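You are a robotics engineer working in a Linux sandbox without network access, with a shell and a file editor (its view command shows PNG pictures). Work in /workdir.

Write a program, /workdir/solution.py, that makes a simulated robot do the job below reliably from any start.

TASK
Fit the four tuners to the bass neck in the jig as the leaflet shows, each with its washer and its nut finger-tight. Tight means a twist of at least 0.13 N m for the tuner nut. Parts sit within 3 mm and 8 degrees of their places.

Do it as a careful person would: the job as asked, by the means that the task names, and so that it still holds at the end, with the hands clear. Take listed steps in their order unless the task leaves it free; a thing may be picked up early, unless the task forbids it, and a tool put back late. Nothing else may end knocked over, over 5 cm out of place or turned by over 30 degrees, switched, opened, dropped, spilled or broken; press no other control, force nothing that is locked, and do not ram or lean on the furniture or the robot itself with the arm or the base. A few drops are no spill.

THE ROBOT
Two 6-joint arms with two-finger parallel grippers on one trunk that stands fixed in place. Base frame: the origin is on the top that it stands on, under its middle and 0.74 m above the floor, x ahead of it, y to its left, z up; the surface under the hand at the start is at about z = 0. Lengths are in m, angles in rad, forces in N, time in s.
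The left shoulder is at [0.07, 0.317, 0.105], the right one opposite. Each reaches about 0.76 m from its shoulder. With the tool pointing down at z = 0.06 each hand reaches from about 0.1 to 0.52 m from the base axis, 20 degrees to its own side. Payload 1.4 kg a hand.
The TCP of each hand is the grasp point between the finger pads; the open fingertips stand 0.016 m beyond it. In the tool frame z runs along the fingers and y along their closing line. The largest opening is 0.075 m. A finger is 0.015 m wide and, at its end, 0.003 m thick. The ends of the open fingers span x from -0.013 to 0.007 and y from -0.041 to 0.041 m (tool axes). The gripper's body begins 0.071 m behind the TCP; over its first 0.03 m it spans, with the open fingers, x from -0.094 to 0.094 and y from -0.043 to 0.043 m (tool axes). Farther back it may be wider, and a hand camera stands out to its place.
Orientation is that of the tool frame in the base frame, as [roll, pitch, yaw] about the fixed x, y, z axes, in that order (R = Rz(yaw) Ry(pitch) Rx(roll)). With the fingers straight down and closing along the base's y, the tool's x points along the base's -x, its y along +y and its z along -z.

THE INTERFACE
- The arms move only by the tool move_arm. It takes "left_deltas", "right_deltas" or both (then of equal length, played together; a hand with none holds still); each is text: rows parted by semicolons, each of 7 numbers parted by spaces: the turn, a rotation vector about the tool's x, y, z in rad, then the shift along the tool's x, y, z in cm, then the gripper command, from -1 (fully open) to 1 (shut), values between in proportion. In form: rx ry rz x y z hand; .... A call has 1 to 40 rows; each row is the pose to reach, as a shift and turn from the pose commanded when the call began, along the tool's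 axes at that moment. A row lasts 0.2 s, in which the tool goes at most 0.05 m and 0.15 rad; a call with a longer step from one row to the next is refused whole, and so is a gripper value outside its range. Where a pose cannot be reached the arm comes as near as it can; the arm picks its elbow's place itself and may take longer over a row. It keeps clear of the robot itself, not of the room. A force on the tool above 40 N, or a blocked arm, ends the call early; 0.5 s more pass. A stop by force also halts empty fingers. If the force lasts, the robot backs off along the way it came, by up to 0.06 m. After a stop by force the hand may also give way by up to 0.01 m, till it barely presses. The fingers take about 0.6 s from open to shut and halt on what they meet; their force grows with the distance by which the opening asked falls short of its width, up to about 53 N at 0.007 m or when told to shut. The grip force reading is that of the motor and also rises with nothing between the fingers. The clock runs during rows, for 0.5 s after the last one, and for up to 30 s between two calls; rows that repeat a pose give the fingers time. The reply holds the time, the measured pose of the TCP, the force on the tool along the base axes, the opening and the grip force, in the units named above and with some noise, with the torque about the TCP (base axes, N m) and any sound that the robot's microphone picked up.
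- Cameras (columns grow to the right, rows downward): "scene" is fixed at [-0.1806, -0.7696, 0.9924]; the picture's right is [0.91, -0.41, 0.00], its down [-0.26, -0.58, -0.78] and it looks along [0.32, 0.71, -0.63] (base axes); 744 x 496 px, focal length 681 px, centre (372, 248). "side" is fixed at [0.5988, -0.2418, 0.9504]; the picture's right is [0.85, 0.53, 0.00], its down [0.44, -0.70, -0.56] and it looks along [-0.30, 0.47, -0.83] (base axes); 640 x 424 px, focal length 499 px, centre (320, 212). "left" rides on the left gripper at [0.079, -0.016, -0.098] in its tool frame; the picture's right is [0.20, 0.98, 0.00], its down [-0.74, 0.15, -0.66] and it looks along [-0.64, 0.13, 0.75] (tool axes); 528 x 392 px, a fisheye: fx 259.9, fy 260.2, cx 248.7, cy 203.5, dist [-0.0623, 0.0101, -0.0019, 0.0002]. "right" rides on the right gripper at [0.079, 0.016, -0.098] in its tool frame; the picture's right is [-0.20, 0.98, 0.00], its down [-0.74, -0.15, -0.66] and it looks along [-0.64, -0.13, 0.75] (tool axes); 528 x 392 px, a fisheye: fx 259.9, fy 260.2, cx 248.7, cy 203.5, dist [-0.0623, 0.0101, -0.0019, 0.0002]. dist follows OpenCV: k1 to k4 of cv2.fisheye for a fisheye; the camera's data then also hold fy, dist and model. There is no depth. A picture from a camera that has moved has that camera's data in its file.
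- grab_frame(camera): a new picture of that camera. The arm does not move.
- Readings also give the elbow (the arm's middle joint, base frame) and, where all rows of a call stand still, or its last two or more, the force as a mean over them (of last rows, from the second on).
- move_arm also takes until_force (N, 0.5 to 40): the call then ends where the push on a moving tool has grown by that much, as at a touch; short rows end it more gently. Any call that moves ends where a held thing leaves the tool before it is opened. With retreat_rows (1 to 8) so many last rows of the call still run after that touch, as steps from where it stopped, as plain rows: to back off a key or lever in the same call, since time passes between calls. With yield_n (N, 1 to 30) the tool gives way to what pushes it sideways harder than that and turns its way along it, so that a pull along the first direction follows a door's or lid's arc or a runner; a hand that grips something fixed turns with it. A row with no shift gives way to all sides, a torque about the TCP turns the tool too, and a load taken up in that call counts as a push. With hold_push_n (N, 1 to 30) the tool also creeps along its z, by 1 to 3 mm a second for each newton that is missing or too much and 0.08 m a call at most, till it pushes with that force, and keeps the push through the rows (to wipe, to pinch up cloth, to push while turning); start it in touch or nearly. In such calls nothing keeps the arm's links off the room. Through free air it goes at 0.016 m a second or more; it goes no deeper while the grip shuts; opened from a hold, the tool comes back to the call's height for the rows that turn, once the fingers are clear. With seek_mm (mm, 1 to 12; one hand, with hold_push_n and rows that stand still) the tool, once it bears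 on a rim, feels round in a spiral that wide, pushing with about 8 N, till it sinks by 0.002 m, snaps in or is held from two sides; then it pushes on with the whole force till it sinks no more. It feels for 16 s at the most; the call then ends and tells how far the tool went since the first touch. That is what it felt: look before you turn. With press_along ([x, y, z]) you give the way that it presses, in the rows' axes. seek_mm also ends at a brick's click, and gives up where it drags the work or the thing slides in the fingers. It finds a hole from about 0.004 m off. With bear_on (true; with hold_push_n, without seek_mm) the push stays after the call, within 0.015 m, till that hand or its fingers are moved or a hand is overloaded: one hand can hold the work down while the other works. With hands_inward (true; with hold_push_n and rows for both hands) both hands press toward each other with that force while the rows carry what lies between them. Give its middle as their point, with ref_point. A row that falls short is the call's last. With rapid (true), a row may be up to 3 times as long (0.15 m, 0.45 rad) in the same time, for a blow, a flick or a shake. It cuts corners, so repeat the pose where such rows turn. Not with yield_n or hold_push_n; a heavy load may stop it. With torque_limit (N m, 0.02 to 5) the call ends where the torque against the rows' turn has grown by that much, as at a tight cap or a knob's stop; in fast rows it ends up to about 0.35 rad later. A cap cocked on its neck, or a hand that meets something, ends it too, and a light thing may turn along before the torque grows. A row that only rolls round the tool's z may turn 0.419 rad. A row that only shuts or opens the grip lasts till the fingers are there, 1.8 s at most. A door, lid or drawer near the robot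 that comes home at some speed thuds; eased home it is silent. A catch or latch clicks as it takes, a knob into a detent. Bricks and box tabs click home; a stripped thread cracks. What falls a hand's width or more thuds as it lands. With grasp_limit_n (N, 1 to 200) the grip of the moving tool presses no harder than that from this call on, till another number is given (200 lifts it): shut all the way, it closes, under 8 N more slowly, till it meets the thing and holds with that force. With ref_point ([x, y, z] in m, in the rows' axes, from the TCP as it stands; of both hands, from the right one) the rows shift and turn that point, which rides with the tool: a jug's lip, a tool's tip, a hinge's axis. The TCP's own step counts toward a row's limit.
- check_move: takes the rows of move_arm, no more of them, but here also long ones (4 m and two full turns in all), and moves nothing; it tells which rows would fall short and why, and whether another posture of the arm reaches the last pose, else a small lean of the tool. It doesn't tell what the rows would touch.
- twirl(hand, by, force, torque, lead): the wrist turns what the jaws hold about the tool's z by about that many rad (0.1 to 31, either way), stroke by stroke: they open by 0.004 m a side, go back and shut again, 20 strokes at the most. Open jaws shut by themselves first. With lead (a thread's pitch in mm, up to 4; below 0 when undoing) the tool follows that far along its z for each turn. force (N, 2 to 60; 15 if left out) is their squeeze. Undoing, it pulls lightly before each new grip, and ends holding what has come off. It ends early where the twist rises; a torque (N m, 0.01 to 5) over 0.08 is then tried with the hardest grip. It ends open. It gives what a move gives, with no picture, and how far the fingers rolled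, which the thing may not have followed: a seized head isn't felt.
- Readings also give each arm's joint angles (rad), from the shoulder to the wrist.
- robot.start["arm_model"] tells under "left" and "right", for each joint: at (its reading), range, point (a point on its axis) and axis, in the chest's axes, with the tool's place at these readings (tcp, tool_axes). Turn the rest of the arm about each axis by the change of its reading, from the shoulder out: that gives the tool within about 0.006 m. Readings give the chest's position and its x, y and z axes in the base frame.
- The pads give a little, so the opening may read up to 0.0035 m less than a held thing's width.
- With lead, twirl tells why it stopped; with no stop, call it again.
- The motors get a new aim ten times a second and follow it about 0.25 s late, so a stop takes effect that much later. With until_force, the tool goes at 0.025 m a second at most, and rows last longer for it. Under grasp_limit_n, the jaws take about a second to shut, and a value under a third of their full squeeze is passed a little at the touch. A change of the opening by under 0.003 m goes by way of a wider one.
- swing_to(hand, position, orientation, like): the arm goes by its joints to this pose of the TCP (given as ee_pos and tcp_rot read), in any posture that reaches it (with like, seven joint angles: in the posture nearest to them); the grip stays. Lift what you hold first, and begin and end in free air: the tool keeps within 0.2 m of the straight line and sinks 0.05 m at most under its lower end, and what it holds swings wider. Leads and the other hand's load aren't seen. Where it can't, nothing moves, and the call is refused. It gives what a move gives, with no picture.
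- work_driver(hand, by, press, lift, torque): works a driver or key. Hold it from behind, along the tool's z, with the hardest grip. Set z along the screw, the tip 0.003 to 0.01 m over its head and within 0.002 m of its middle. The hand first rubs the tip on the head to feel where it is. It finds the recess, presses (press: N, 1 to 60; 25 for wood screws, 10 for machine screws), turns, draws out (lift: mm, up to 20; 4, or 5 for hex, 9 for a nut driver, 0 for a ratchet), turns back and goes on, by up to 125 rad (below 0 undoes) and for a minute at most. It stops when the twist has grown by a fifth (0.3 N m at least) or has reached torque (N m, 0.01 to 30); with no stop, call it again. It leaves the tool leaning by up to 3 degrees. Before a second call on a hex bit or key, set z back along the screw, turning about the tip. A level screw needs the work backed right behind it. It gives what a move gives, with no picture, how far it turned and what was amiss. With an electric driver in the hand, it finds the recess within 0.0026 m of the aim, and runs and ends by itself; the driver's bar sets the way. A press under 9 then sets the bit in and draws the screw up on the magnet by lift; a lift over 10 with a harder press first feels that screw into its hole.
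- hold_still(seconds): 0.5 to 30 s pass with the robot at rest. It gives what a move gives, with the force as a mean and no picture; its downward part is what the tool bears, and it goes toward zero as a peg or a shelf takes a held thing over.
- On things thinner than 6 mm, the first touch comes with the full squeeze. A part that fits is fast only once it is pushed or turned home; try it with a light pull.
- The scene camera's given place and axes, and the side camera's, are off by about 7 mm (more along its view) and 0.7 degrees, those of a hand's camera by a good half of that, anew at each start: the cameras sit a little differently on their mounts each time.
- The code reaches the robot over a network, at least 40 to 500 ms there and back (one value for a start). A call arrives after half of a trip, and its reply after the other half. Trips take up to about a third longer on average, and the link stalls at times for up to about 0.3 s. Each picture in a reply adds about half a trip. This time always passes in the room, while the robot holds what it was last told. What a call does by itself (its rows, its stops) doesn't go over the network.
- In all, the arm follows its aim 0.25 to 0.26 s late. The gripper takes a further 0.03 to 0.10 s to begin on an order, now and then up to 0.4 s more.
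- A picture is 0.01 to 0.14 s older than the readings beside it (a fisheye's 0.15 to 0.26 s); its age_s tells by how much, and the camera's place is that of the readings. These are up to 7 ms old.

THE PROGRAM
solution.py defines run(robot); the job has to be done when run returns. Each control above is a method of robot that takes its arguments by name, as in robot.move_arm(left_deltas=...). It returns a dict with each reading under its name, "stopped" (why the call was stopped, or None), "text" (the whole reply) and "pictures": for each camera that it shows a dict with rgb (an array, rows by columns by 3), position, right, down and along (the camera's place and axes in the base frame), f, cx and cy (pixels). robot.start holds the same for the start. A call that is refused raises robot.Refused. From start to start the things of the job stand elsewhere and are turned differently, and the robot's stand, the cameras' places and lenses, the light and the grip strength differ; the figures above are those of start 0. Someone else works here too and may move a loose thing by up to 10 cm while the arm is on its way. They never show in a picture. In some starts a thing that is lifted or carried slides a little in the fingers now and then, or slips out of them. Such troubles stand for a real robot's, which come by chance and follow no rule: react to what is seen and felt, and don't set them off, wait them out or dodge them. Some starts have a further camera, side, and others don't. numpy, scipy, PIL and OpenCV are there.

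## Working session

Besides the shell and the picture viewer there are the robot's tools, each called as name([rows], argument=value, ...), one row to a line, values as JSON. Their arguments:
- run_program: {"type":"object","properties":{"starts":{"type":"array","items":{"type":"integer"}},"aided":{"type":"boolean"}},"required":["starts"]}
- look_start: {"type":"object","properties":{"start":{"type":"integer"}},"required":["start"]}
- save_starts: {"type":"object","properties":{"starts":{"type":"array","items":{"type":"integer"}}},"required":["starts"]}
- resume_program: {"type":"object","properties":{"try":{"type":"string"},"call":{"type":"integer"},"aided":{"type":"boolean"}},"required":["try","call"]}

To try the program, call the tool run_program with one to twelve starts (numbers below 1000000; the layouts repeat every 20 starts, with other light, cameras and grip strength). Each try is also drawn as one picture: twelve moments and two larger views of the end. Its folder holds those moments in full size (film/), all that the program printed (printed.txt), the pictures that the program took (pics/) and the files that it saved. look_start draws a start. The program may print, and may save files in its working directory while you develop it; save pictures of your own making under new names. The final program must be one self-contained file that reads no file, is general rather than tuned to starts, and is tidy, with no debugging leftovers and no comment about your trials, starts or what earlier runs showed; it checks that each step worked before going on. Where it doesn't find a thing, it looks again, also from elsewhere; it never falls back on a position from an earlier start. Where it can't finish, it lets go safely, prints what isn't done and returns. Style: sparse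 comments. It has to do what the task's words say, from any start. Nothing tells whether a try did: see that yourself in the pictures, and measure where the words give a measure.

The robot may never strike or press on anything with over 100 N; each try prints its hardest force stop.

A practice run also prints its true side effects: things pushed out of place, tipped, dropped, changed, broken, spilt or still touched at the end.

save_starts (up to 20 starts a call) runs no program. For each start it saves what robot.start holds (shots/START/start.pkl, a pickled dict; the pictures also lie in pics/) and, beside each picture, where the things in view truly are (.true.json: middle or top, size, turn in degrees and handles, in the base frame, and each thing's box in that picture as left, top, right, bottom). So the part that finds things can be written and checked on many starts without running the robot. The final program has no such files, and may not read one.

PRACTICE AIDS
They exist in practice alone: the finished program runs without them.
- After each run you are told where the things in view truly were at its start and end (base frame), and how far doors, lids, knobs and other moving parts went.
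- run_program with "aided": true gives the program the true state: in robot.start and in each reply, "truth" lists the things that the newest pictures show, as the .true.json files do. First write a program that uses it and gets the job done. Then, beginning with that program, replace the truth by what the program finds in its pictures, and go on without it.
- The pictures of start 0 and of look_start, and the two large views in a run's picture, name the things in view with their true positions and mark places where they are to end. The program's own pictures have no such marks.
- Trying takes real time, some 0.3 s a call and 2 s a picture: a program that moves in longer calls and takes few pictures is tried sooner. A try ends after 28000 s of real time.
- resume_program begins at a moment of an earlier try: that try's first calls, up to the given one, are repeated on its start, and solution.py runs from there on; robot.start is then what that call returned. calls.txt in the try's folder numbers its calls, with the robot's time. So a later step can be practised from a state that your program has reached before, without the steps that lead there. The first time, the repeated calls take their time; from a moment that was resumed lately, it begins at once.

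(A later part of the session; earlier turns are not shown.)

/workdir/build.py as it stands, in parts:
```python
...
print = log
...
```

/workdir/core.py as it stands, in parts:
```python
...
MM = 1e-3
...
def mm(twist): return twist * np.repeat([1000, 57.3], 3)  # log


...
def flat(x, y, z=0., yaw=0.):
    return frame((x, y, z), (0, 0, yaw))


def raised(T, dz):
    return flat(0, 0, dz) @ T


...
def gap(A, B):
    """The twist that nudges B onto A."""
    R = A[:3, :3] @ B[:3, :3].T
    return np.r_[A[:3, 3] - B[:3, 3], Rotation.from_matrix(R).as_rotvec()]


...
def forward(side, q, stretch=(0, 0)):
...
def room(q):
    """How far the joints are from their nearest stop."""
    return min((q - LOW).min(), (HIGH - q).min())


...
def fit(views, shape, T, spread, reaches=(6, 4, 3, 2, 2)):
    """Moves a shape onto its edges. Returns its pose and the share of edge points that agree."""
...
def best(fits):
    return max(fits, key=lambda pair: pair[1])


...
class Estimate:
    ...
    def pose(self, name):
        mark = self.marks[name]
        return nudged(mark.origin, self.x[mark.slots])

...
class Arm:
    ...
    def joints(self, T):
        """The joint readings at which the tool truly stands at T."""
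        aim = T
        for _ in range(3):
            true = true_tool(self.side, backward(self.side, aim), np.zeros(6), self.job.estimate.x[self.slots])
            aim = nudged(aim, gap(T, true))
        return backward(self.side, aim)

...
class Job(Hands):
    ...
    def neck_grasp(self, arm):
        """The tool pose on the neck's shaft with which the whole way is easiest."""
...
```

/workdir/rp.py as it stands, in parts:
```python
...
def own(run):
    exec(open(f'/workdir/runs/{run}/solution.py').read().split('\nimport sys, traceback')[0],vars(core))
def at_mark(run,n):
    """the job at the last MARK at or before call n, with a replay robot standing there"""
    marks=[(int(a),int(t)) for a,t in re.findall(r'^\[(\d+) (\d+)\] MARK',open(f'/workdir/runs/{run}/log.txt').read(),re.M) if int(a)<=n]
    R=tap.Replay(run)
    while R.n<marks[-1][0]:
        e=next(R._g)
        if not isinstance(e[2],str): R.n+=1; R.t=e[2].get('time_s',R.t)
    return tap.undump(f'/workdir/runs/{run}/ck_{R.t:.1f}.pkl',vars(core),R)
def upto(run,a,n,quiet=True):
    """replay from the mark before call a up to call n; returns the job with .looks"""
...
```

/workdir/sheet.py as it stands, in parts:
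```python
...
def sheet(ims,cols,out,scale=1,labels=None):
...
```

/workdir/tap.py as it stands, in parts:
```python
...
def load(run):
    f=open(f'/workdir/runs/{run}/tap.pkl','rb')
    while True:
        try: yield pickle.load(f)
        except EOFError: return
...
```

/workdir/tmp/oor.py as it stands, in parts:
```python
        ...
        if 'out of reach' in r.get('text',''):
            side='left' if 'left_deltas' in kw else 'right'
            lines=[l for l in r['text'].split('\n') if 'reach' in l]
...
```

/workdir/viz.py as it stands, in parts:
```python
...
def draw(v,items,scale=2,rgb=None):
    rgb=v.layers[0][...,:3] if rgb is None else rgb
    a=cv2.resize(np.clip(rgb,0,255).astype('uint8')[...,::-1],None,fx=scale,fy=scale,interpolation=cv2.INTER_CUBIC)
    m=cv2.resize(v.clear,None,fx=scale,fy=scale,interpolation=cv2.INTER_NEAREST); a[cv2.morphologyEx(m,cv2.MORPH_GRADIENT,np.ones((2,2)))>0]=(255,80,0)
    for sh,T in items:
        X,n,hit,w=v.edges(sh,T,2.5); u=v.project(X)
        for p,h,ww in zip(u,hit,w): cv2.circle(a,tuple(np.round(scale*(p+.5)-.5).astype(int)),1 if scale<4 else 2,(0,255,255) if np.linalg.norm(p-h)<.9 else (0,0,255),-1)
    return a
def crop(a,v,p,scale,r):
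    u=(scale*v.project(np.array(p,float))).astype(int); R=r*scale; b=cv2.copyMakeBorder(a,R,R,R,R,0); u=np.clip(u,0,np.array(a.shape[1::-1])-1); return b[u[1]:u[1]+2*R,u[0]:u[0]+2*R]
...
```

```bash
cd /workdir; cat > tmp/mv.py <<'E'
import sys; sys.path.insert(0,'/workdir')
import tap,numpy as np
np.set_printoptions(precision=4,suppress=True,linewidth=190)
run=sys.argv[1]; a,b=int(sys.argv[2]),int(sys.argv[3]); side=sys.argv[4]
for i,(n,kw,r) in enumerate(tap.load(run)):
    if a<=i<=b and not isinstance(r,str):
        p=r.get('pictures',{}).get(side)
        rows=kw.get(side+'_deltas','')
        print(i,n,len(rows.split(';')),r.get('time_s'),np.array(r.get(side+'_ee_pos',[])),np.array(r.get(side+'_joint angles',[])),r.get(side+'_force'),(np.array(p['position']),p['age_s']) if p else '')
    if i>b: break
E
python tmp/mv.py 017_start25 353 392 left; python tmp/mv.py 017_start21 510 520 left;
```

```text
353 hold_still 1 773.9 [0.3428 0.2885 0.2021] [0.045 0.098 0.    1.396 1.475 1.581 0.005] [0.5, -0.1, 0.0] 
354 move_arm 1 776.3 [0.3428 0.2884 0.2021] [0.047 0.098 0.    1.396 1.475 1.581 0.005] [-0.2, -0.1, -0.2] 
355 grab_frame 1 None [] [] None 
356 move_arm 22 782.2 [ 0.5059 -0.013   0.1202] [ 0.588  0.995  0.     0.386  1.351  1.281 -0.965] [-4.4, 3.1, -2.6] 
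357 grab_frame 1 None [] [] None (array([0.4806, 0.1011, 0.1689]), 0.229)
358 move_arm 9 786.0 [0.4796 0.0031 0.0715] [ 0.59   0.888  0.     0.757  1.229  1.281 -0.963] [5.5, -2.6, 1.9] 
359 grab_frame 1 None [] [] None (array([0.4608, 0.1134, 0.1319]), 0.206)
360 move_arm 5 788.5 [0.4815 0.0045 0.1159] [ 0.586  0.871  0.     0.618  1.33   1.281 -0.963] [-3.7, 1.2, -1.2] 
361 hold_still 1 789.8 [0.4815 0.0045 0.1159] [ 0.586  0.871  0.     0.618  1.33   1.281 -0.963] [-3.2, 2.3, -1.2] 
362 move_arm 21 794.7 [0.3463 0.2879 0.2019] [0.045 0.106 0.    1.388 1.471 1.578 0.007] [2.9, -0.4, 1.5] 
363 move_arm 1 797.1 [0.3462 0.288  0.2019] [0.045 0.106 0.    1.389 1.471 1.58  0.007] [2.7, -0.3, 1.9] 
364 grab_frame 1 None [] [] None 
365 move_arm 1 800.2 [0.3461 0.2881 0.2018] [0.045 0.106 0.    1.389 1.471 1.58  0.007] [1.7, -0.6, 1.3] 
366 grab_frame 1 None [] [] None 
367 move_arm 1 803.4 [0.346  0.2882 0.2018] [0.044 0.106 0.    1.389 1.471 1.58  0.007] [2.2, -1.0, 1.5] 
368 grab_frame 1 None [] [] None 
369 move_arm 1 806.9 [0.3458 0.2883 0.2017] [0.044 0.105 0.    1.389 1.471 1.58  0.007] [1.1, -0.2, 1.1] 
370 grab_frame 1 None [] [] None 
371 move_arm 1 811.3 [0.3458 0.2885 0.2014] [0.044 0.105 0.    1.391 1.471 1.58  0.007] [1.4, -0.6, 0.6] 
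372 move_arm 10 814.0 [0.3261 0.0601 0.1624] [0.695 0.422 0.    1.148 1.459 1.567 0.305] [-0.7, 0.9, -0.4] 
373 grab_frame 1 None [] [] None (array([0.2394, 0.0818, 0.2522]), 0.231)
374 move_arm 10 817.2 [0.1973 0.14   0.1639] [ 0.726 -0.155  0.     1.806  1.428  1.567  0.681] [1.7, -0.1, 1.1] 
375 grab_frame 1 None [] [] None (array([0.1139, 0.1313, 0.2588]), 0.223)
376 move_arm 11 820.6 [0.3406 0.2162 0.1595] [0.26  0.194 0.    1.466 1.419 1.574 0.215] [-2.7, 0.3, -1.8] 
377 grab_frame 1 None [] [] None (array([0.2552, 0.2051, 0.2525]), 0.212)
378 move_arm 8 823.3 [0.2054 0.3211 0.1609] [-0.089 -0.346  0.     1.96   1.477  1.587 -0.131] [2.1, -0.3, 2.2] 
379 grab_frame 1 None [] [] None (array([0.1212, 0.3063, 0.2541]), 0.202)
380 move_arm 11 826.6 [0.3697 0.3531 0.1578] [-0.138  0.281  0.     1.365  1.431  1.585 -0.178] [-2.2, -0.8, -0.7] 
381 grab_frame 1 None [] [] None (array([0.2848, 0.3379, 0.2501]), 0.22)
382 hold_still 1 829.7 [0.3698 0.3532 0.1578] [-0.138  0.281  0.     1.365  1.431  1.585 -0.178] [-2.4, -0.6, -1.1] 
383 move_arm 9 832.3 [0.3472 0.2879 0.2004] [0.045 0.108 0.    1.391 1.466 1.58  0.003] [2.3, 0.3, 1.2] 
384 move_arm 1 835.0 [0.3471 0.2878 0.2004] [0.047 0.108 0.    1.391 1.464 1.58  0.003] [1.7, -0.2, 3.2] 
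385 grab_frame 1 None [] [] None 
386 move_arm 22 841.0 [ 0.5037 -0.0121  0.1219] [ 0.588  0.986  0.     0.396  1.354  1.281 -0.96 ] [-5.0, 2.7, -3.2] 
387 grab_frame 1 None [] [] None (array([0.4785, 0.1019, 0.1705]), 0.232)
388 move_arm 9 844.9 [0.4791 0.0034 0.0718] [ 0.59   0.88   0.     0.773  1.218  1.281 -0.958] [5.6, -2.4, 1.8] 
389 grab_frame 1 None [] [] None (array([0.4596, 0.1137, 0.1309]), 0.209)
390 move_arm 5 848.1 [0.4807 0.005  0.1145] [ 0.586  0.869  0.     0.625  1.328  1.281 -0.96 ] [1.4, -0.3, 1.0] 
391 hold_still 1 849.3 [0.4807 0.0051 0.1144] [ 0.586  0.869  0.     0.625  1.328  1.281 -0.96 ] [1.0, -0.3, 0.2] 
392 move_arm 21 854.2 [0.345  0.2866 0.2007] [0.051 0.106 0.    1.393 1.473 1.581 0.012] [0.3, -0.5, -0.2] 
510 grab_frame 1 None [] [] None 
511 hold_still 1 1070.2 [0.3403 0.3341 0.1998] [-0.113  0.096  0.     1.41   1.47   1.581 -0.002] [2.1, -0.1, 1.6] 
512 move_arm 1 1072.7 [0.3402 0.3342 0.1998] [-0.113  0.094  0.     1.41   1.47   1.581 -0.002] [1.9, -0.2, 1.3] 
513 grab_frame 1 None [] [] None 
514 move_arm 23 1079.0 [0.5046 0.0407 0.1196] [ 0.525  0.927  0.     0.49   1.428  1.339 -1.049] [-4.6, 2.8, -2.3] 
515 grab_frame 1 None [] [] None (array([0.4804, 0.1489, 0.1801]), 0.207)
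516 move_arm 8 1081.9 [0.4859 0.05   0.0714] [ 0.529  0.833  0.     0.846  1.257  1.339 -1.047] [4.9, -2.1, 1.8] 
517 grab_frame 1 None [] [] None (array([0.4658, 0.1561, 0.1369]), 0.215)
518 move_arm 5 1084.2 [0.4867 0.0525 0.1127] [ 0.524  0.819  0.     0.712  1.365  1.339 -1.047] [0.5, -0.8, 1.2] 
519 hold_still 1 1085.5 [0.4867 0.0526 0.1126] [ 0.524  0.819  0.     0.714  1.365  1.339 -1.047] [1.1, -0.7, 0.6] 
520 move_arm 22 1090.8 [0.337  0.3354 0.1992] [-0.119  0.093  0.     1.415  1.477  1.581 -0.005] [2.2, 0.2, 1.8] 
```

```bash
cd /workdir; cat > tmp/a.py <<'E'
import sys; sys.path.insert(0,'/workdir')
from rp import *
np.set_printoptions(precision=3,suppress=True,linewidth=190)
b=at_mark('017_start25',354); arm=b.left
g=b.neck_grasp(arm); N=b.estimate.pose('neck')
for dz in (0,.045,.06,.07,.08,.09):
    T=raised(N@g,dz); q=arm.joints(T); print(dz,T[:3,3],q,room(q),forward(-1,q)[:3,3])
print(b.estimate.x[arm.slots]/MM, np.sqrt(np.diag(b.estimate.cov))[arm.slots]/MM)
E
python tmp/a.py
```

```text
0 [0.471 0.031 0.021] [ 0.593  0.86   0.988  1.029  1.281 -0.96 ] 0.5067746606694801 [0.477 0.004 0.026]
0.045 [0.471 0.031 0.066] [ 0.591  0.876  0.782  1.22   1.281 -0.961] 0.3156805839069827 [0.477 0.004 0.071]
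0.06 [0.471 0.031 0.081] [ 0.591  0.898  0.68   1.299  1.281 -0.962] 0.23005931352539705 [0.477 0.004 0.086]
0.07 [0.471 0.031 0.091] [ 0.591  0.923  0.593  1.361  1.281 -0.962] 0.14309943153219357 [0.477 0.005 0.096]
0.08 [0.471 0.031 0.101] [ 0.59   0.965  0.472  1.44   1.281 -0.962] 0.022335526515425863 [0.477 0.005 0.105]
0.09 [0.471 0.031 0.111] [ 0.59   1.062  0.24   1.576  1.281 -0.963] -0.20982899213982692 [0.477 0.005 0.115]
[ -9.26    1.827  11.229  -4.918   1.744  -8.35   -2.481   4.696  -4.076   1.923 -21.352  33.887  -1.783  -0.57   -1.528  63.617 -12.694   6.312   0.05   -1.257   6.655  -0.552  -0.123
   1.493   0.      0.001  -0.     -0.     -0.038  -0.006] [ 0.085  0.075  0.199  1.307  1.334  2.112  0.329  0.366  0.908  1.195  1.225  4.711  4.593  3.695  3.099  2.56   1.44   2.507  7.072 10.658 11.17   0.376  0.637  0.516  1.     0.8    0.8
  0.8    0.759  0.8  ]
```

```bash
cd /workdir; cat > tmp/a.py <<'E'
import sys; sys.path.insert(0,'/workdir')
from rp import *
np.set_printoptions(precision=3,suppress=True,linewidth=190)
own('017_start25')
b=upto('017_start25',354,357); arm=b.left
print('aim',arm.aim,core.forward(-1,arm.aim)[:3,3],'q',arm.q,arm.reading[:3,3])
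for i,(n,kw,r) in enumerate(tap.load('017_start25')):
    if i==356: print(kw['left_deltas'].replace(';','\n')[-400:]); print(r['text']); break
E
python tmp/a.py
```

```text
aim [ 0.592  1.07   0.231  1.582  1.284 -0.963] [0.476 0.005 0.113] q [ 0.588  0.995  0.384  1.351  1.281 -0.963] [ 0.506 -0.013  0.12 ]
25.00785 8.01318 -0.62667
0.36192 -0.29895 1.46371 -13.46473 -27.14867 8.69758 -0.62667
0.37292 -0.31297 1.50765 -13.43087 -28.22938 9.04015 -0.62667
0.37573 -0.28703 1.50468 -13.38584 -28.17768 9.53402 -0.62667
0.38113 -0.23517 1.49846 -13.07070 -27.94716 10.60173 -0.62667
0.38374 -0.20925 1.49521 -12.79877 -27.76695 11.17031 -0.62667
0.38374 -0.20925 1.49521 -12.79877 -27.76695 11.17031 -0.62667
time_s: 782.2
left_ee_pos: [0.5059, -0.013, 0.1202]
left_tcp_rot: [2.943, 0.458, 1.482]
left_force: [-4.4, 3.1, -2.6]
left_torque: [-0.33, -0.47, 0.01]
left_width: 0.0605
left_grip_force: 0.0
left_joint angles: [0.588, 0.995, 0.0, 0.386, 1.351, 1.281, -0.965]
left_elbow: [0.2616, 0.1653, 0.2498]
right_ee_pos: [0.2922, -0.1817, 0.1411]
right_tcp_rot: [-3.122, 0.047, -3.105]
right_force: [1.5, 1.1, 0.7]
right_torque: [-0.02, -0.02, -0.05]
right_width: 0.0036
right_grip_force: 0.0
right_joint angles: [0.429, 0.079, 0.0, 1.674, 1.354, 1.606, 0.393]
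right_elbow: [0.0969, -0.2832, 0.3699]
left joints allow a turn about the tool's z of: [1.047, 0.0]
chest position: [0.0001, -0.0, 0.1048]
chest axes: [[1.0, 0.0, 0.0], [0.0, 1.0, 0.0], [0.0, 0.0, 1.0]]
```

```bash
cd /workdir; cat > tmp/a.py <<'E'
import sys; sys.path.insert(0,'/workdir')
from rp import *
np.set_printoptions(precision=1,suppress=True,linewidth=190)
for s in range(20,28):
    b=at_mark(f'017_start{s}',2000)
    for arm in b.arms: print(s,arm.name[0],b.estimate.x[arm.slots][:24]/MM)
own('017_start25')
ims=[]
for run,a,n in (('017_start25',354,359),('017_start21',512,517)):
    b=upto(run,a,n)
    for v in b.looks[-2:]:
        for name in ('neck','jig'):
            m=b.estimate.marks[name]; P=b.estimate.pose(name)
            fs=[core.fit([v],m.shape,flat(x,y)@P,(.01,.01,.01,.01,.01,.02),(10,8,6,4,3,2,2)) for x in (-.01,0,.01) for y in (-.01,0,.01)]
            T,ag=core.best(fs); print(run,v.n,name,round(ag,2),mm(gap(T@flat(0,.15),P@flat(0,.15))))
    ims.append(draw(v,v.items,2))
sheet(ims,1,'v/a.png')
E
python tmp/a.py
```

```text
20 r [  0.2  -0.5   4.8  -1.8   1.1   2.3  21.8  -3.2  -0.7  -6.9  -4.8  26.   -0.8  -7.   -3.7  48.8 -26.4  20.6  -3.8  -8.6   1.3  -0.6  -1.6  -0.1]
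20 l [ -4.7  -4.2  -3.5  -7.7  -7.1  -2.5  -2.8  -6.2  -0.5  -1.9 -10.   25.6   0.8  -1.5  -4.2  36.2  35.9 -36.8  -3.8   2.7  22.8  -0.9   0.4   1.2]
21 r [  -2.    -2.7    2.6   -0.6    0.5    2.   -18.    56.6   -2.8    0.1  -19.3 -127.8   -0.9    5.6   -5.4   64.2   30.7 -107.9    2.1    4.2   16.4   -0.1   -0.2    1.5]
21 l [  -0.4    1.9   -5.4   -4.4   -0.5   -0.6   62.3   48.1   -3.3   -3.   -25.4 -135.1    3.7   10.2    0.1   49.3   -4.3   23.9   -4.3   -0.1   36.    -1.1    1.4    1.4]
22 r [  0.1   2.   -6.3  -0.1  -0.9  -0.7 -22.6  34.2  -2.3   0.5 -19.6 -97.8  -2.9   0.6  -0.2  20.4  20.1 -83.4   2.    1.7   3.2  -0.4   0.3   1. ]
22 l [   2.3   -0.4    3.8    3.5   -1.     1.3   28.4   26.1   -1.1    0.5  -15.7 -103.8    4.6   -0.4   -4.1  -17.4   21.6   17.9    1.8   -5.3   -1.8   -1.4    1.1    0.7]
23 r [ 0.7  3.2  2.8 -5.3  3.2 -2.5 12.2 16.3 -3.1 -1.8 -7.5  5.6 -0.4 -4.5 -4.8 59.7 17.7 19.2 -1.1 -6.8  2.  -1.1  0.6  1.3]
23 l [ -1.4  -0.1   1.    0.6 -13.    0.3   2.5  16.9  -2.    2.1 -13.1   0.2   2.    1.   -5.3  24.1  12.7  24.   -5.   -7.5   2.6  -0.7   0.7   1.3]
24 r [  1.8  -0.5  -2.2   5.1   3.7  -0.6 -21.8   9.1   0.7   2.8 -11.7 -28.3   1.8  -1.6  -4.4  -9.8  34.5 -30.9   2.3  -2.5  -2.3   0.   -0.6   1.4]
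24 l [  2.4  -0.3   0.2   1.9   2.1   1.5   4.3   2.9   0.4  -1.9 -24.9 -45.1   2.2   8.9   0.    6.6  43.8  -9.9   2.2   0.   -1.3  -0.5   0.4   0.6]
25 r [ -1.   -1.4   1.7  -5.9  -3.    1.3  12.3   2.2  -4.5   3.9 -24.   28.6  -0.1   6.4 -13.   51.5  -9.1  17.3   8.3  -3.4  22.4  -1.8   0.2   1.2]
25 l [ -9.3   1.8  11.2  -4.7   0.2  -8.1  -2.5   4.4  -4.5   2.1 -20.9  34.2  -1.9   0.9  -4.1  67.6 -11.9   6.9   0.9  -5.8   1.   -0.7   0.1   1.3]
26 r [  1.6   0.8   3.6   0.4  -6.9  -1.9   8.7  -3.6  -1.4   1.  -17.7  38.2  -0.2   0.7  -1.8  19.6   2.4   9.1  -2.4   2.3  16.8  -1.1  -0.2   1.3]
26 l [  4.6  -0.2   1.1   0.6  -5.6  -1.3 -16.2   1.9  -0.9   4.3 -15.7  46.6  -1.8  -0.9  -0.8   4.  -46.2  21.7  -4.7  -0.  -10.5  -0.3   0.8   0.6]
27 r [ -0.2   0.9  -0.5  -3.4  -4.1  -3.7  -7.4  39.3  -2.6   5.1 -23.7 -63.8  -3.6   2.4  -1.4  57.3  35.9 -48.8   4.8   7.2  33.9  -1.4  -1.1   1.7]
27 l [  4.6   6.4   0.3   3.5  -2.2   2.1  18.2  34.2  -0.5  -1.  -13.8 -62.6   3.4  -2.6  -2.4  -9.  -18.  -18.8  -2.8   1.4   0.8  -0.7   0.2   0.7]
017_start25 357 neck 0.33 [ 11.9 -13.6  -5.4  -0.   -0.   -0.8]
017_start25 357 jig 0.49 [ 1.4  5.7  3.7 -0.3  0.  -0.4]
017_start25 359 neck 0.22 [-9.3 -1.5 -3.2  0.1 -0.   0.1]
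017_start25 359 jig 0.72 [-4.9 19.  -1.   0.7 -0.1  0.8]
017_start21 515 neck 0.9 [ 0.3  0.6  1.   0.   0.4 -0.3]
017_start21 515 jig 0.89 [ 3.  -2.7  5.9 -0.1 -0.1 -0.3]
017_start21 517 neck 0.96 [-2.4  3.5 -5.1  0.3  0.5 -0.2]
017_start21 517 jig 0.82 [-2.8 -5.1 -0.7  0.1  0.1 -0.3]
```

View /workdir/v/a.png

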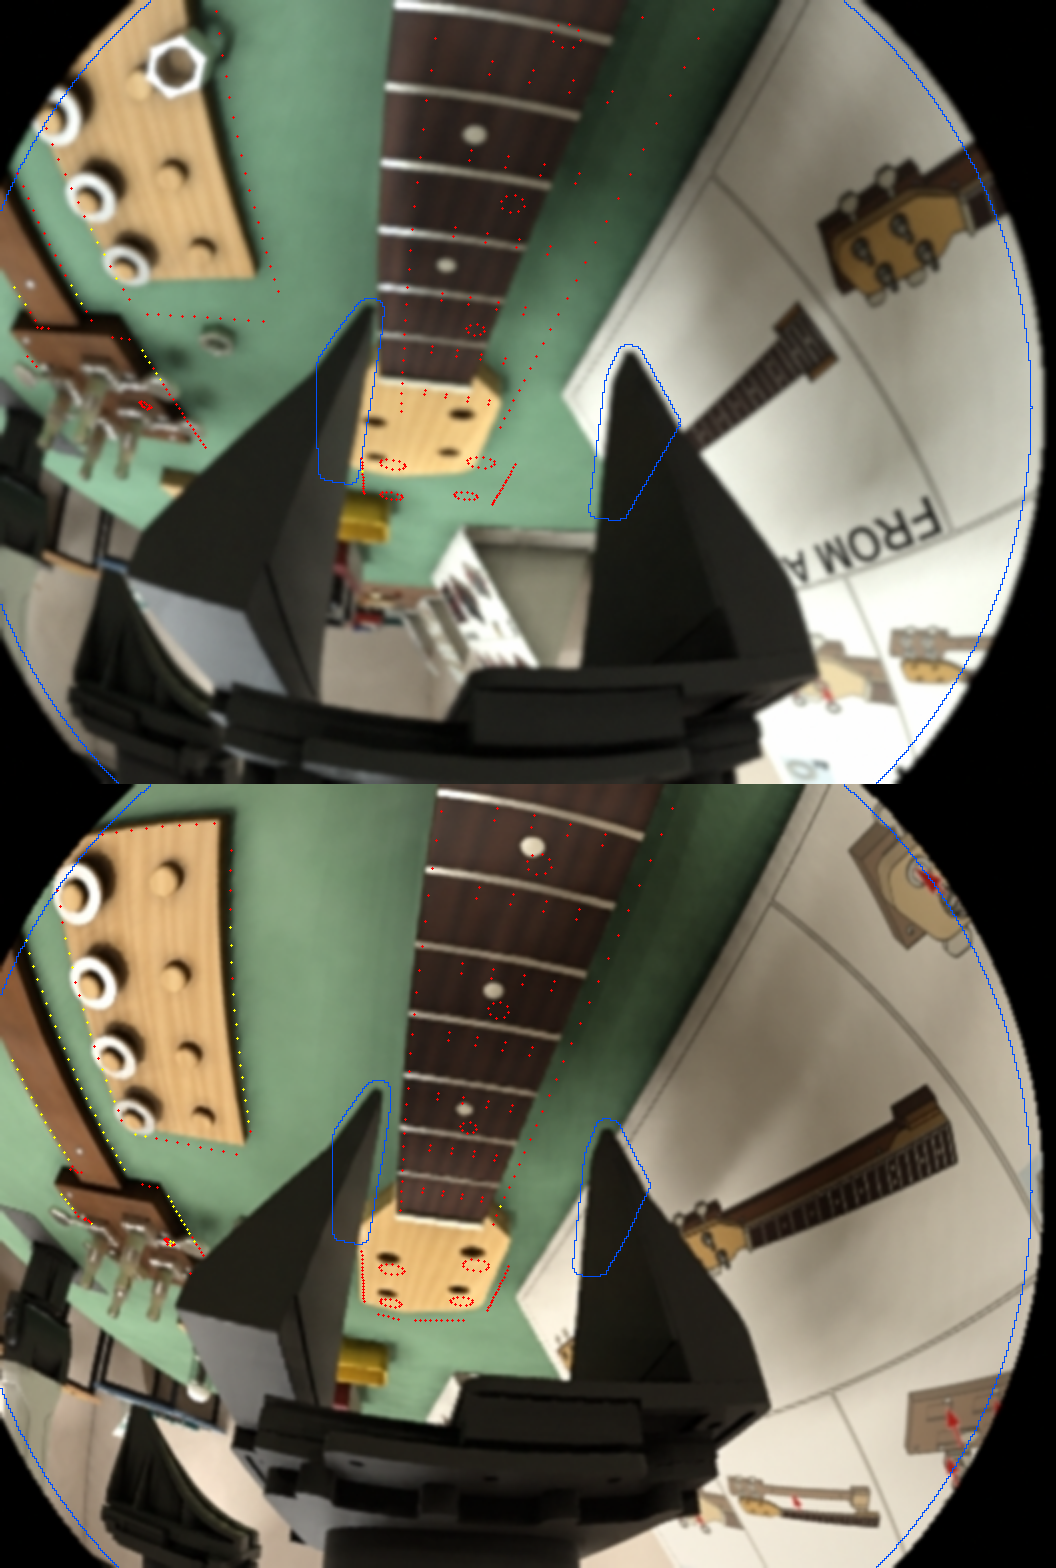

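```bash
cd /workdir; grep -n "inspect\|parts " runs/017_start2[0-7]/log.txt | cut -c1-250 | head -60
```

```text
runs/017_start20/log.txt:17:[26 57] parts w[336 160  16] w[333 200  16] w[330 240  16] w[327 280  16] t[123 476  27] t[338 361  27] t[311 435  27] t[394 587  27] n[317 548   3] n[232 335  13] n[335  59   3]
runs/017_start20/log.txt:18:[26 57] inspect [278. 184.  11.]
runs/017_start20/log.txt:22:[32 70] inspect [250. 144.  11.]
runs/017_start20/log.txt:26:[38 85] inspect [242. 394.  11.]
runs/017_start20/log.txt:30:[44 98] inspect [ 550. -236.   11.]
runs/017_start20/log.txt:35:[52 120] parts w[336 160  16] w[333 200  16] w[330 240  16] w[327 280  16] t[123 476  27] t[338 361  27] t[311 435  27] t[394 587  27] n[317 548   3] n[232 335  13] n[335  59   3] n[ 559 -246   10]
runs/017_start20/log.txt:167:[211 538] parts w[336 160  16] w[333 200  16] w[330 240  16] w[327 280  16] t[234  -8  39] n[317 548   3] n[245 541   4] n[380  59   4] n[ 559 -246   10] n[275 178  13] t[282  16  43]
runs/017_start20/log.txt:336:[409 1029] parts w[336 160  16] w[333 200  16] w[330 240  16] w[327 280  16] n[317 548   3] n[245 541   4] n[380  59   4] n[ 559 -246   10]
runs/017_start20/log.txt:388:[477 1188] parts w[336 160  16] w[333 200  16] w[330 240  16] w[327 280  16] n[317 548   3] n[245 541   4] n[380  59   4] n[ 559 -246   10]
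runs/017_start20/log.txt:456:[558 1382] parts w[336 160  16] w[333 200  16] w[330 240  16] w[327 280  16] n[317 548   3] n[245 541   4] n[380  59   4] n[ 559 -246   10]
runs/017_start20/log.txt:520:[635 1562] parts w[336 160  16] w[333 200  16] w[330 240  16] w[327 280  16] n[317 548   3] n[245 541   4] n[380  59   4] n[ 559 -246   10]
runs/017_start20/log.txt:585:[713 1746] parts w[336 160  16] w[333 200  16] w[330 240  16] w[327 280  16] n[317 548   3] n[245 541   4] n[380  59   4] n[ 559 -246   10]
runs/017_start21/log.txt:17:[27 56] parts w[340  40  16] w[348  79  16] w[356 118  16] t[395 182  27] t[379 272  27] t[427 325  27] t[335 326  27] n[302 164  13] n[191  73   4]
runs/017_start21/log.txt:18:[27 56] inspect [300. 116.  11.]
runs/017_start21/log.txt:22:[33 70] inspect [330.   0.  11.]
runs/017_start21/log.txt:38:[60 129] parts w[340  40  16] w[348  79  16] w[356 118  16] t[395 182  27] t[379 272  27] t[427 325  27] t[335 326  27] n[302 164  13] n[191  73   4] n[297 115   9] n[332   2  17] n[ 350 -123    4]
runs/017_start21/log.txt:96:[135 300] parts w[340  40  16] w[348  79  16] w[356 118  16] t[379 272  27] t[427 325  27] t[335 326  27] n[149 149   4] n[191  73   4] n[204 129   4] n[332   2  17] n[ 350 -123    4]
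runs/017_start21/log.txt:134:[185 412] parts w[340  40  16] w[348  79  16] w[356 118  16] t[427 325  27] t[335 326  27] n[149 149   4] n[191  73   4] n[204 129   4] n[332   2  17] n[ 350 -123    4]
runs/017_start21/log.txt:172:[235 526] parts w[340  40  16] w[348  79  16] w[356 118  16] t[427 325  27] n[149 149   4] n[191  73   4] n[204 129   4] n[332   2  17] n[ 350 -123    4]
runs/017_start21/log.txt:194:[266 589] parts w[340  40  16] w[348  79  16] w[356 118  16] n[149 149   4] n[191  73   4] n[204 129   4] n[332   2  17] n[ 350 -123    4] t[371 310  27]
runs/017_start21/log.txt:231:[315 696] parts w[340  40  16] w[348  79  16] w[356 118  16] n[149 149   4] n[191  73   4] n[204 129   4] n[332   2  17] n[ 350 -123    4]
runs/017_start21/log.txt:251:[341 746] parts w[340  40  16] w[348  79  16] w[356 118  16] n[149 149   4] n[191  73   4] n[204 129   4] n[332   2  17] n[ 350 -123    4] t[ 211 -183   39]
runs/017_start21/log.txt:275:[378 817] parts w[340  40  16] w[348  79  16] w[356 118  16] n[149 149   4] n[191  73   4] n[204 129   4] n[332   2  17] n[ 350 -123    4]
runs/017_start21/log.txt:295:[404 863] parts w[340  40  16] w[348  79  16] w[356 118  16] n[149 149   4] n[191  73   4] n[204 129   4] n[332   2  17] n[ 350 -123    4] t[ 211 -185   40]
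runs/017_start21/log.txt:319:[441 937] parts w[340  40  16] w[348  79  16] w[356 118  16] n[149 149   4] n[191  73   4] n[204 129   4] n[332   2  17] n[ 350 -123    4]
runs/017_start21/log.txt:339:[467 984] parts w[340  40  16] w[348  79  16] w[356 118  16] n[149 149   4] n[191  73   4] n[204 129   4] n[332   2  17] n[ 350 -123    4] t[ 211 -183   39]
runs/017_start21/log.txt:364:[505 1060] parts w[340  40  16] w[348  79  16] w[356 118  16] n[149 149   4] n[191  73   4] n[204 129   4] n[332   2  17] n[ 350 -123    4]
runs/017_start21/log.txt:390:[540 1129] parts w[340  40  16] w[348  79  16] w[356 118  16] n[149 149   4] n[191  73   4] n[204 129   4] n[332   2  17] n[ 350 -123    4]
runs/017_start21/log.txt:403:[561 1170] parts w[340  40  16] w[348  79  16] w[356 118  16] n[149 149   4] n[191  73   4] n[204 129   4] n[332   2  17] n[ 350 -123    4]
runs/017_start21/log.txt:436:[607 1264] parts w[340  40  16] w[348  79  16] w[356 118  16] n[149 149   4] n[191  73   4] n[204 129   4] n[332   2  17] n[ 350 -123    4] w[  62 -163    1]
runs/017_start22/log.txt:17:[27 56] parts w[342 -32  16] w[344   8  16] w[346  48  16] w[348  88  16] t[379 201  27] t[380 298  27] t[200 231  27] n[ 361 -150    4] n[361 -92   4] n[242 -42  13] n[291  11   4]
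runs/017_start22/log.txt:30:[48 96] parts w[342 -32  16] w[344   8  16] w[346  48  16] w[348  88  16] t[379 201  27] t[380 298  27] t[200 231  27] n[ 361 -150    4] n[361 -92   4] n[242 -42  13] n[291  11   4] t[461 356  27]
runs/017_start23/log.txt:17:[27 49] parts w[337 -29  16] w[337  11  16] w[337  51  16] w[337  91  16] t[356 409  27] t[343 160  27] t[204 363  27] t[343 277  27] n[371 -83   3] n[357 204   3]
runs/017_start23/log.txt:18:[27 49] inspect [286. 130.  11.]
runs/017_start23/log.txt:22:[33 61] inspect [286.  20.  11.]
runs/017_start23/log.txt:27:[40 77] parts w[337 -29  16] w[337  11  16] w[337  51  16] w[337  91  16] t[356 409  27] t[343 160  27] t[204 363  27] t[343 277  27] n[371 -83   3] n[357 204   3] n[290 129  10] n[284  21   8]
runs/017_start24/log.txt:17:[27 54] parts w[227  -5  16] w[224  35  16] w[222  75  16] w[219 116  16] t[232 200  27] t[228 255  27] t[247 310  27] t[296 389  27] n[146 205  14] n[165  85  14] n[149 -26  14]
runs/017_start24/log.txt:18:[27 54] inspect [282. -22.  11.]
runs/017_start24/log.txt:23:[35 73] parts w[227  -5  16] w[224  35  16] w[222  75  16] w[219 116  16] t[232 200  27] t[228 255  27] t[247 310  27] t[296 389  27] n[146 205  14] n[165  85  14] n[149 -26  14] n[283 -23   8]
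runs/017_start25/log.txt:17:[27 52] parts w[337 -30  16] w[333  10  16] w[328  50  16] w[324  90  16] t[366 251  27] t[335 161  27] t[364 393  27] t[254 347  27] n[382  60  12] n[ 363 -101    3] n[295 207   3] n[286  54   3]
runs/017_start25/log.txt:144:[168 353] parts w[337 -30  16] w[333  10  16] w[328  50  16] w[324  90  16] t[364 393  27] n[382  60  12] n[ 363 -101    3] n[170 100   4] n[170  50   4] t[160 -73  27]
runs/017_start25/log.txt:205:[233 500] parts w[337 -30  16] w[333  10  16] w[328  50  16] w[324  90  16] n[382  60  12] n[ 363 -101    3] n[170 100   4] n[170  50   4] t[113   5  27]
runs/017_start25/log.txt:326:[382 830] parts w[337 -30  16] w[333  10  16] w[328  50  16] w[324  90  16] n[382  60  12] n[ 363 -101    3] n[170 100   4] n[170  50   4]
runs/017_start25/log.txt:345:[412 890] parts w[337 -30  16] w[333  10  16] w[328  50  16] w[324  90  16] n[382  60  12] n[ 363 -101    3] n[170 100   4] n[170  50   4]
runs/017_start25/log.txt:364:[442 948] parts w[337 -30  16] w[333  10  16] w[328  50  16] w[324  90  16] n[382  60  12] n[ 363 -101    3] n[170 100   4] n[170  50   4]
runs/017_start25/log.txt:383:[472 1007] parts w[337 -30  16] w[333  10  16] w[328  50  16] w[324  90  16] n[382  60  12] n[ 363 -101    3] n[170 100   4] n[170  50   4]
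runs/017_start26/log.txt:17:[27 46] parts w[ 338 -105   16] w[337 -65  16] w[336 -25  16] w[334  15  16] t[351 296  27] t[317 145  27] t[322 237  27] t[401 362  27] n[242 -80  13] n[242 133  13] n[189 -62   3]
runs/017_start26/log.txt:18:[27 46] inspect [280. -76.  11.]
runs/017_start26/log.txt:23:[35 61] parts w[ 338 -105   16] w[337 -65  16] w[336 -25  16] w[334  15  16] t[351 296  27] t[317 145  27] t[322 237  27] t[401 362  27] n[242 -80  13] n[242 133  13] n[189 -62   3] n[280 -76   9]
runs/017_start27/log.txt:17:[27 49] parts w[333 -30  16] w[336   9  16] w[339  49  16] w[342  89  16] t[348 382  27] t[344 187  27] t[348 264  27] t[433 362  27] n[361 -98   4] n[259 169  13] n[249 213  13] n[285 -31   4]
runs/017_start27/log.txt:79:[97 189] parts w[333 -30  16] w[336   9  16] w[339  49  16] w[342  89  16] t[348 382  27] t[433 362  27] n[361 -98   4] n[191 120   4] n[181  60   4] n[285 -31   4] t[353 257  27]
```

```bash
cd /workdir; cat > tmp/a.py <<'E'
import sys; sys.path.insert(0,'/workdir')
from rp import *
own('017_start20')
ims=[]
for run,n,spot in (('017_start20',32,(278,184,11)),('017_start26',35,(280,-76,11)),('017_start21',33,(300,116,11)),('017_start24',35,(282,-22,11))):
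    b=upto(run,27 if run[-1]!='0' else 26,n)
    for v in b.looks[-3:]:
        ims.append(crop(cv2.resize(v.rgb[...,::-1],None,fx=4,fy=4,interpolation=cv2.INTER_CUBIC),v,np.array(spot)*MM,4,55))
sheet(ims,3,'v/a.png')
E
python tmp/a.py; sed -n '340,372p' runs/017_start26/log.txt | cut -c1-200; sed -n '18,30p' runs/017_start26/log.txt | cut -c1-200
```

```text
[439 1112]  down [-4.8 -0.1  1.5] [-0.6  0.2  0.9]
[440 1116]  settle [-4.4 -1.3  0.3] [ 3.1 -2.   5.5 -2.7 -0.3 -0.9]
[441 1119]  settle [-3.2 -1.6  0.5] [ 5.5 -4.6  9.2 -2.4  0.5 -1.8]
[442 1123]  settle [-2.  -2.  -0.4] [ 6.4 -6.1 12.7 -2.3  0.9 -2.2]
[443 1124]  grip nut 17.8 [-2.3 -1.9 -0.4] [-0.2 -1.6 -0.1]
[445 1126] look right {'neck'}  [-0.3 -0.3 -0.5 -0.1  0.   0. ]
[445 1126]  hold 0.55 [-0.8  0.3  2.1  0.4  0.6  0.1] 17.8
[447 1131] look right {'board', 'neck'}  [-0.2 -0.2 -0.  -0.1  0.   0.1]
[448 1135]  settle [-0.9  0.3 -0.3] [ 2.5  1.6  2.4 -0.2  2.3 -2. ]
[449 1137]  post 2 [ 0.8 -0.1  0.2 -0.1 -0.3  0.3] [1.1 0.1 1.6]
[450 1140]  settle [ 0.1  0.5 -0.2] [ 3.7  0.8  3.2 -1.8  4.  -3.3]
[451 1144]  down [ 0.2  2.2  4.5  0.1 -0.2  0.4] [ 0.1 -0.8 -0.4]
[452 1145] MARK start_nut
[453 1150]  turn 0.32 [-0.9  1.8  7.1] [1.7 1.1 2.6] 0.02 17.8
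[457 1170]  turn 0.99 [-0.8  1.2  4. ] [1.8 0.1 1.3] 0.07 18.1
[461 1190]  turn 1.66 [-0.3  1.7  4.5] [2.5 0.2 1.7] 0.06 18.1
[465 1211]  turn 2.32 [-0.6  1.7  4.2] [2.4 1.6 1.5] 0.05 18.2
[469 1231]  turn 2.99 [-0.8  2.4  4.5] [1.9 0.4 1.5] 0.03 18.0
[473 1251]  turn 3.66 [-0.4  0.6  3.9] [ 1.9 -0.6  1.7] 0.02 18.2
[477 1272]  turn 4.32 [-0.6  2.   3.9] [2.7 0.5 1.5] 0.06 17.9
[481 1292]  turn 4.99 [-0.4  1.   3.6] [2.3 0.2 0.9] 0.05 17.9
[485 1313]  turn 5.66 [-0.5  0.7  5.2] [ 2.1 -0.4  2. ] 0.06 17.9
[489 1330] stopped in row 21 (right hand): the torque grew by the amount asked; the commanded pose is now the measured one stopped in row 21 (right hand): the torque grew by the amount asked; the comm
[489 1330]  turn 6.04 [0.8 1.8 4.3] [-1.1 -0.3 -0.3] -0.1 18.1
[490 1331]  turn 6.05 [0.8 1.4 4.4] [0.  1.8 0.9] 0.16 18.1
[491 1332]  turn 6.06 [1.  1.5 4.5] [0.7 1.9 3.1] 0.23 18.1
[492 1334]  turn 6.07 [0.9 1.3 4.5] [0.1 0.8 1.8] 0.28 18.1
[495 1337] MARK tighten_nut
[495 1337] Trouble: no part that is needed can be picked up.
[497 1342] MARK recover
[497 1342] Trouble: no part that is needed can be picked up.
[499 1346] MARK recover
[499 1346] Trouble: no part that is needed can be picked up.
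[27 46] inspect [280. -76.  11.]
[30 52] look right {'board', 'neck', 'jig'}  [-0.2 -0.5 -0.4 -0.1  0.1  0.1]
[32 56] look right {'board', 'neck', 'jig'}  [ 0.2 -0.4 -0.2  0.   0.3 -0.1]
[34 59] look right {'board', 'neck', 'jig'}  [-0.8  0.7 -0.3  0.   0.1  0.3]
[35 61] MARK seek
[35 61] parts w[ 338 -105   16] w[337 -65  16] w[336 -25  16] w[334  15  16] t[351 296  27] t[317 145  27] t[322 237  27] t[401 362  27] n[242 -80  13] n[242 133  13] n[189 -62   3] n[280 -76   9]
[35 61] shift nut right 0.06 [241.6 -80.3  10. ] 0 0
[37 65] look right {'board', 'neck', 'jig'}  [-0.7  0.2 -0.1 -0.   0.   0.1]
[37 65]  confirm nut 0.94 [ 0.2 -0.3  0.   0.  -0.  -1.1]
[38 67]  down [-0.1  0.1  1.7] [-0.1  0.2  0.5]
[39 71]  settle [ 0.4 -0.2  1. ] [-0.5  0.2  1.9  0.1 -0.5 -1.4]
[40 72]  grip nut 18.0 [ 0.2 -0.   1. ] [-0.1 -0.   0.2]
[42 73] look right {'board', 'neck', 'jig'}  [ 0.1  0.2 -0.4  0.   0.   0. ]
```

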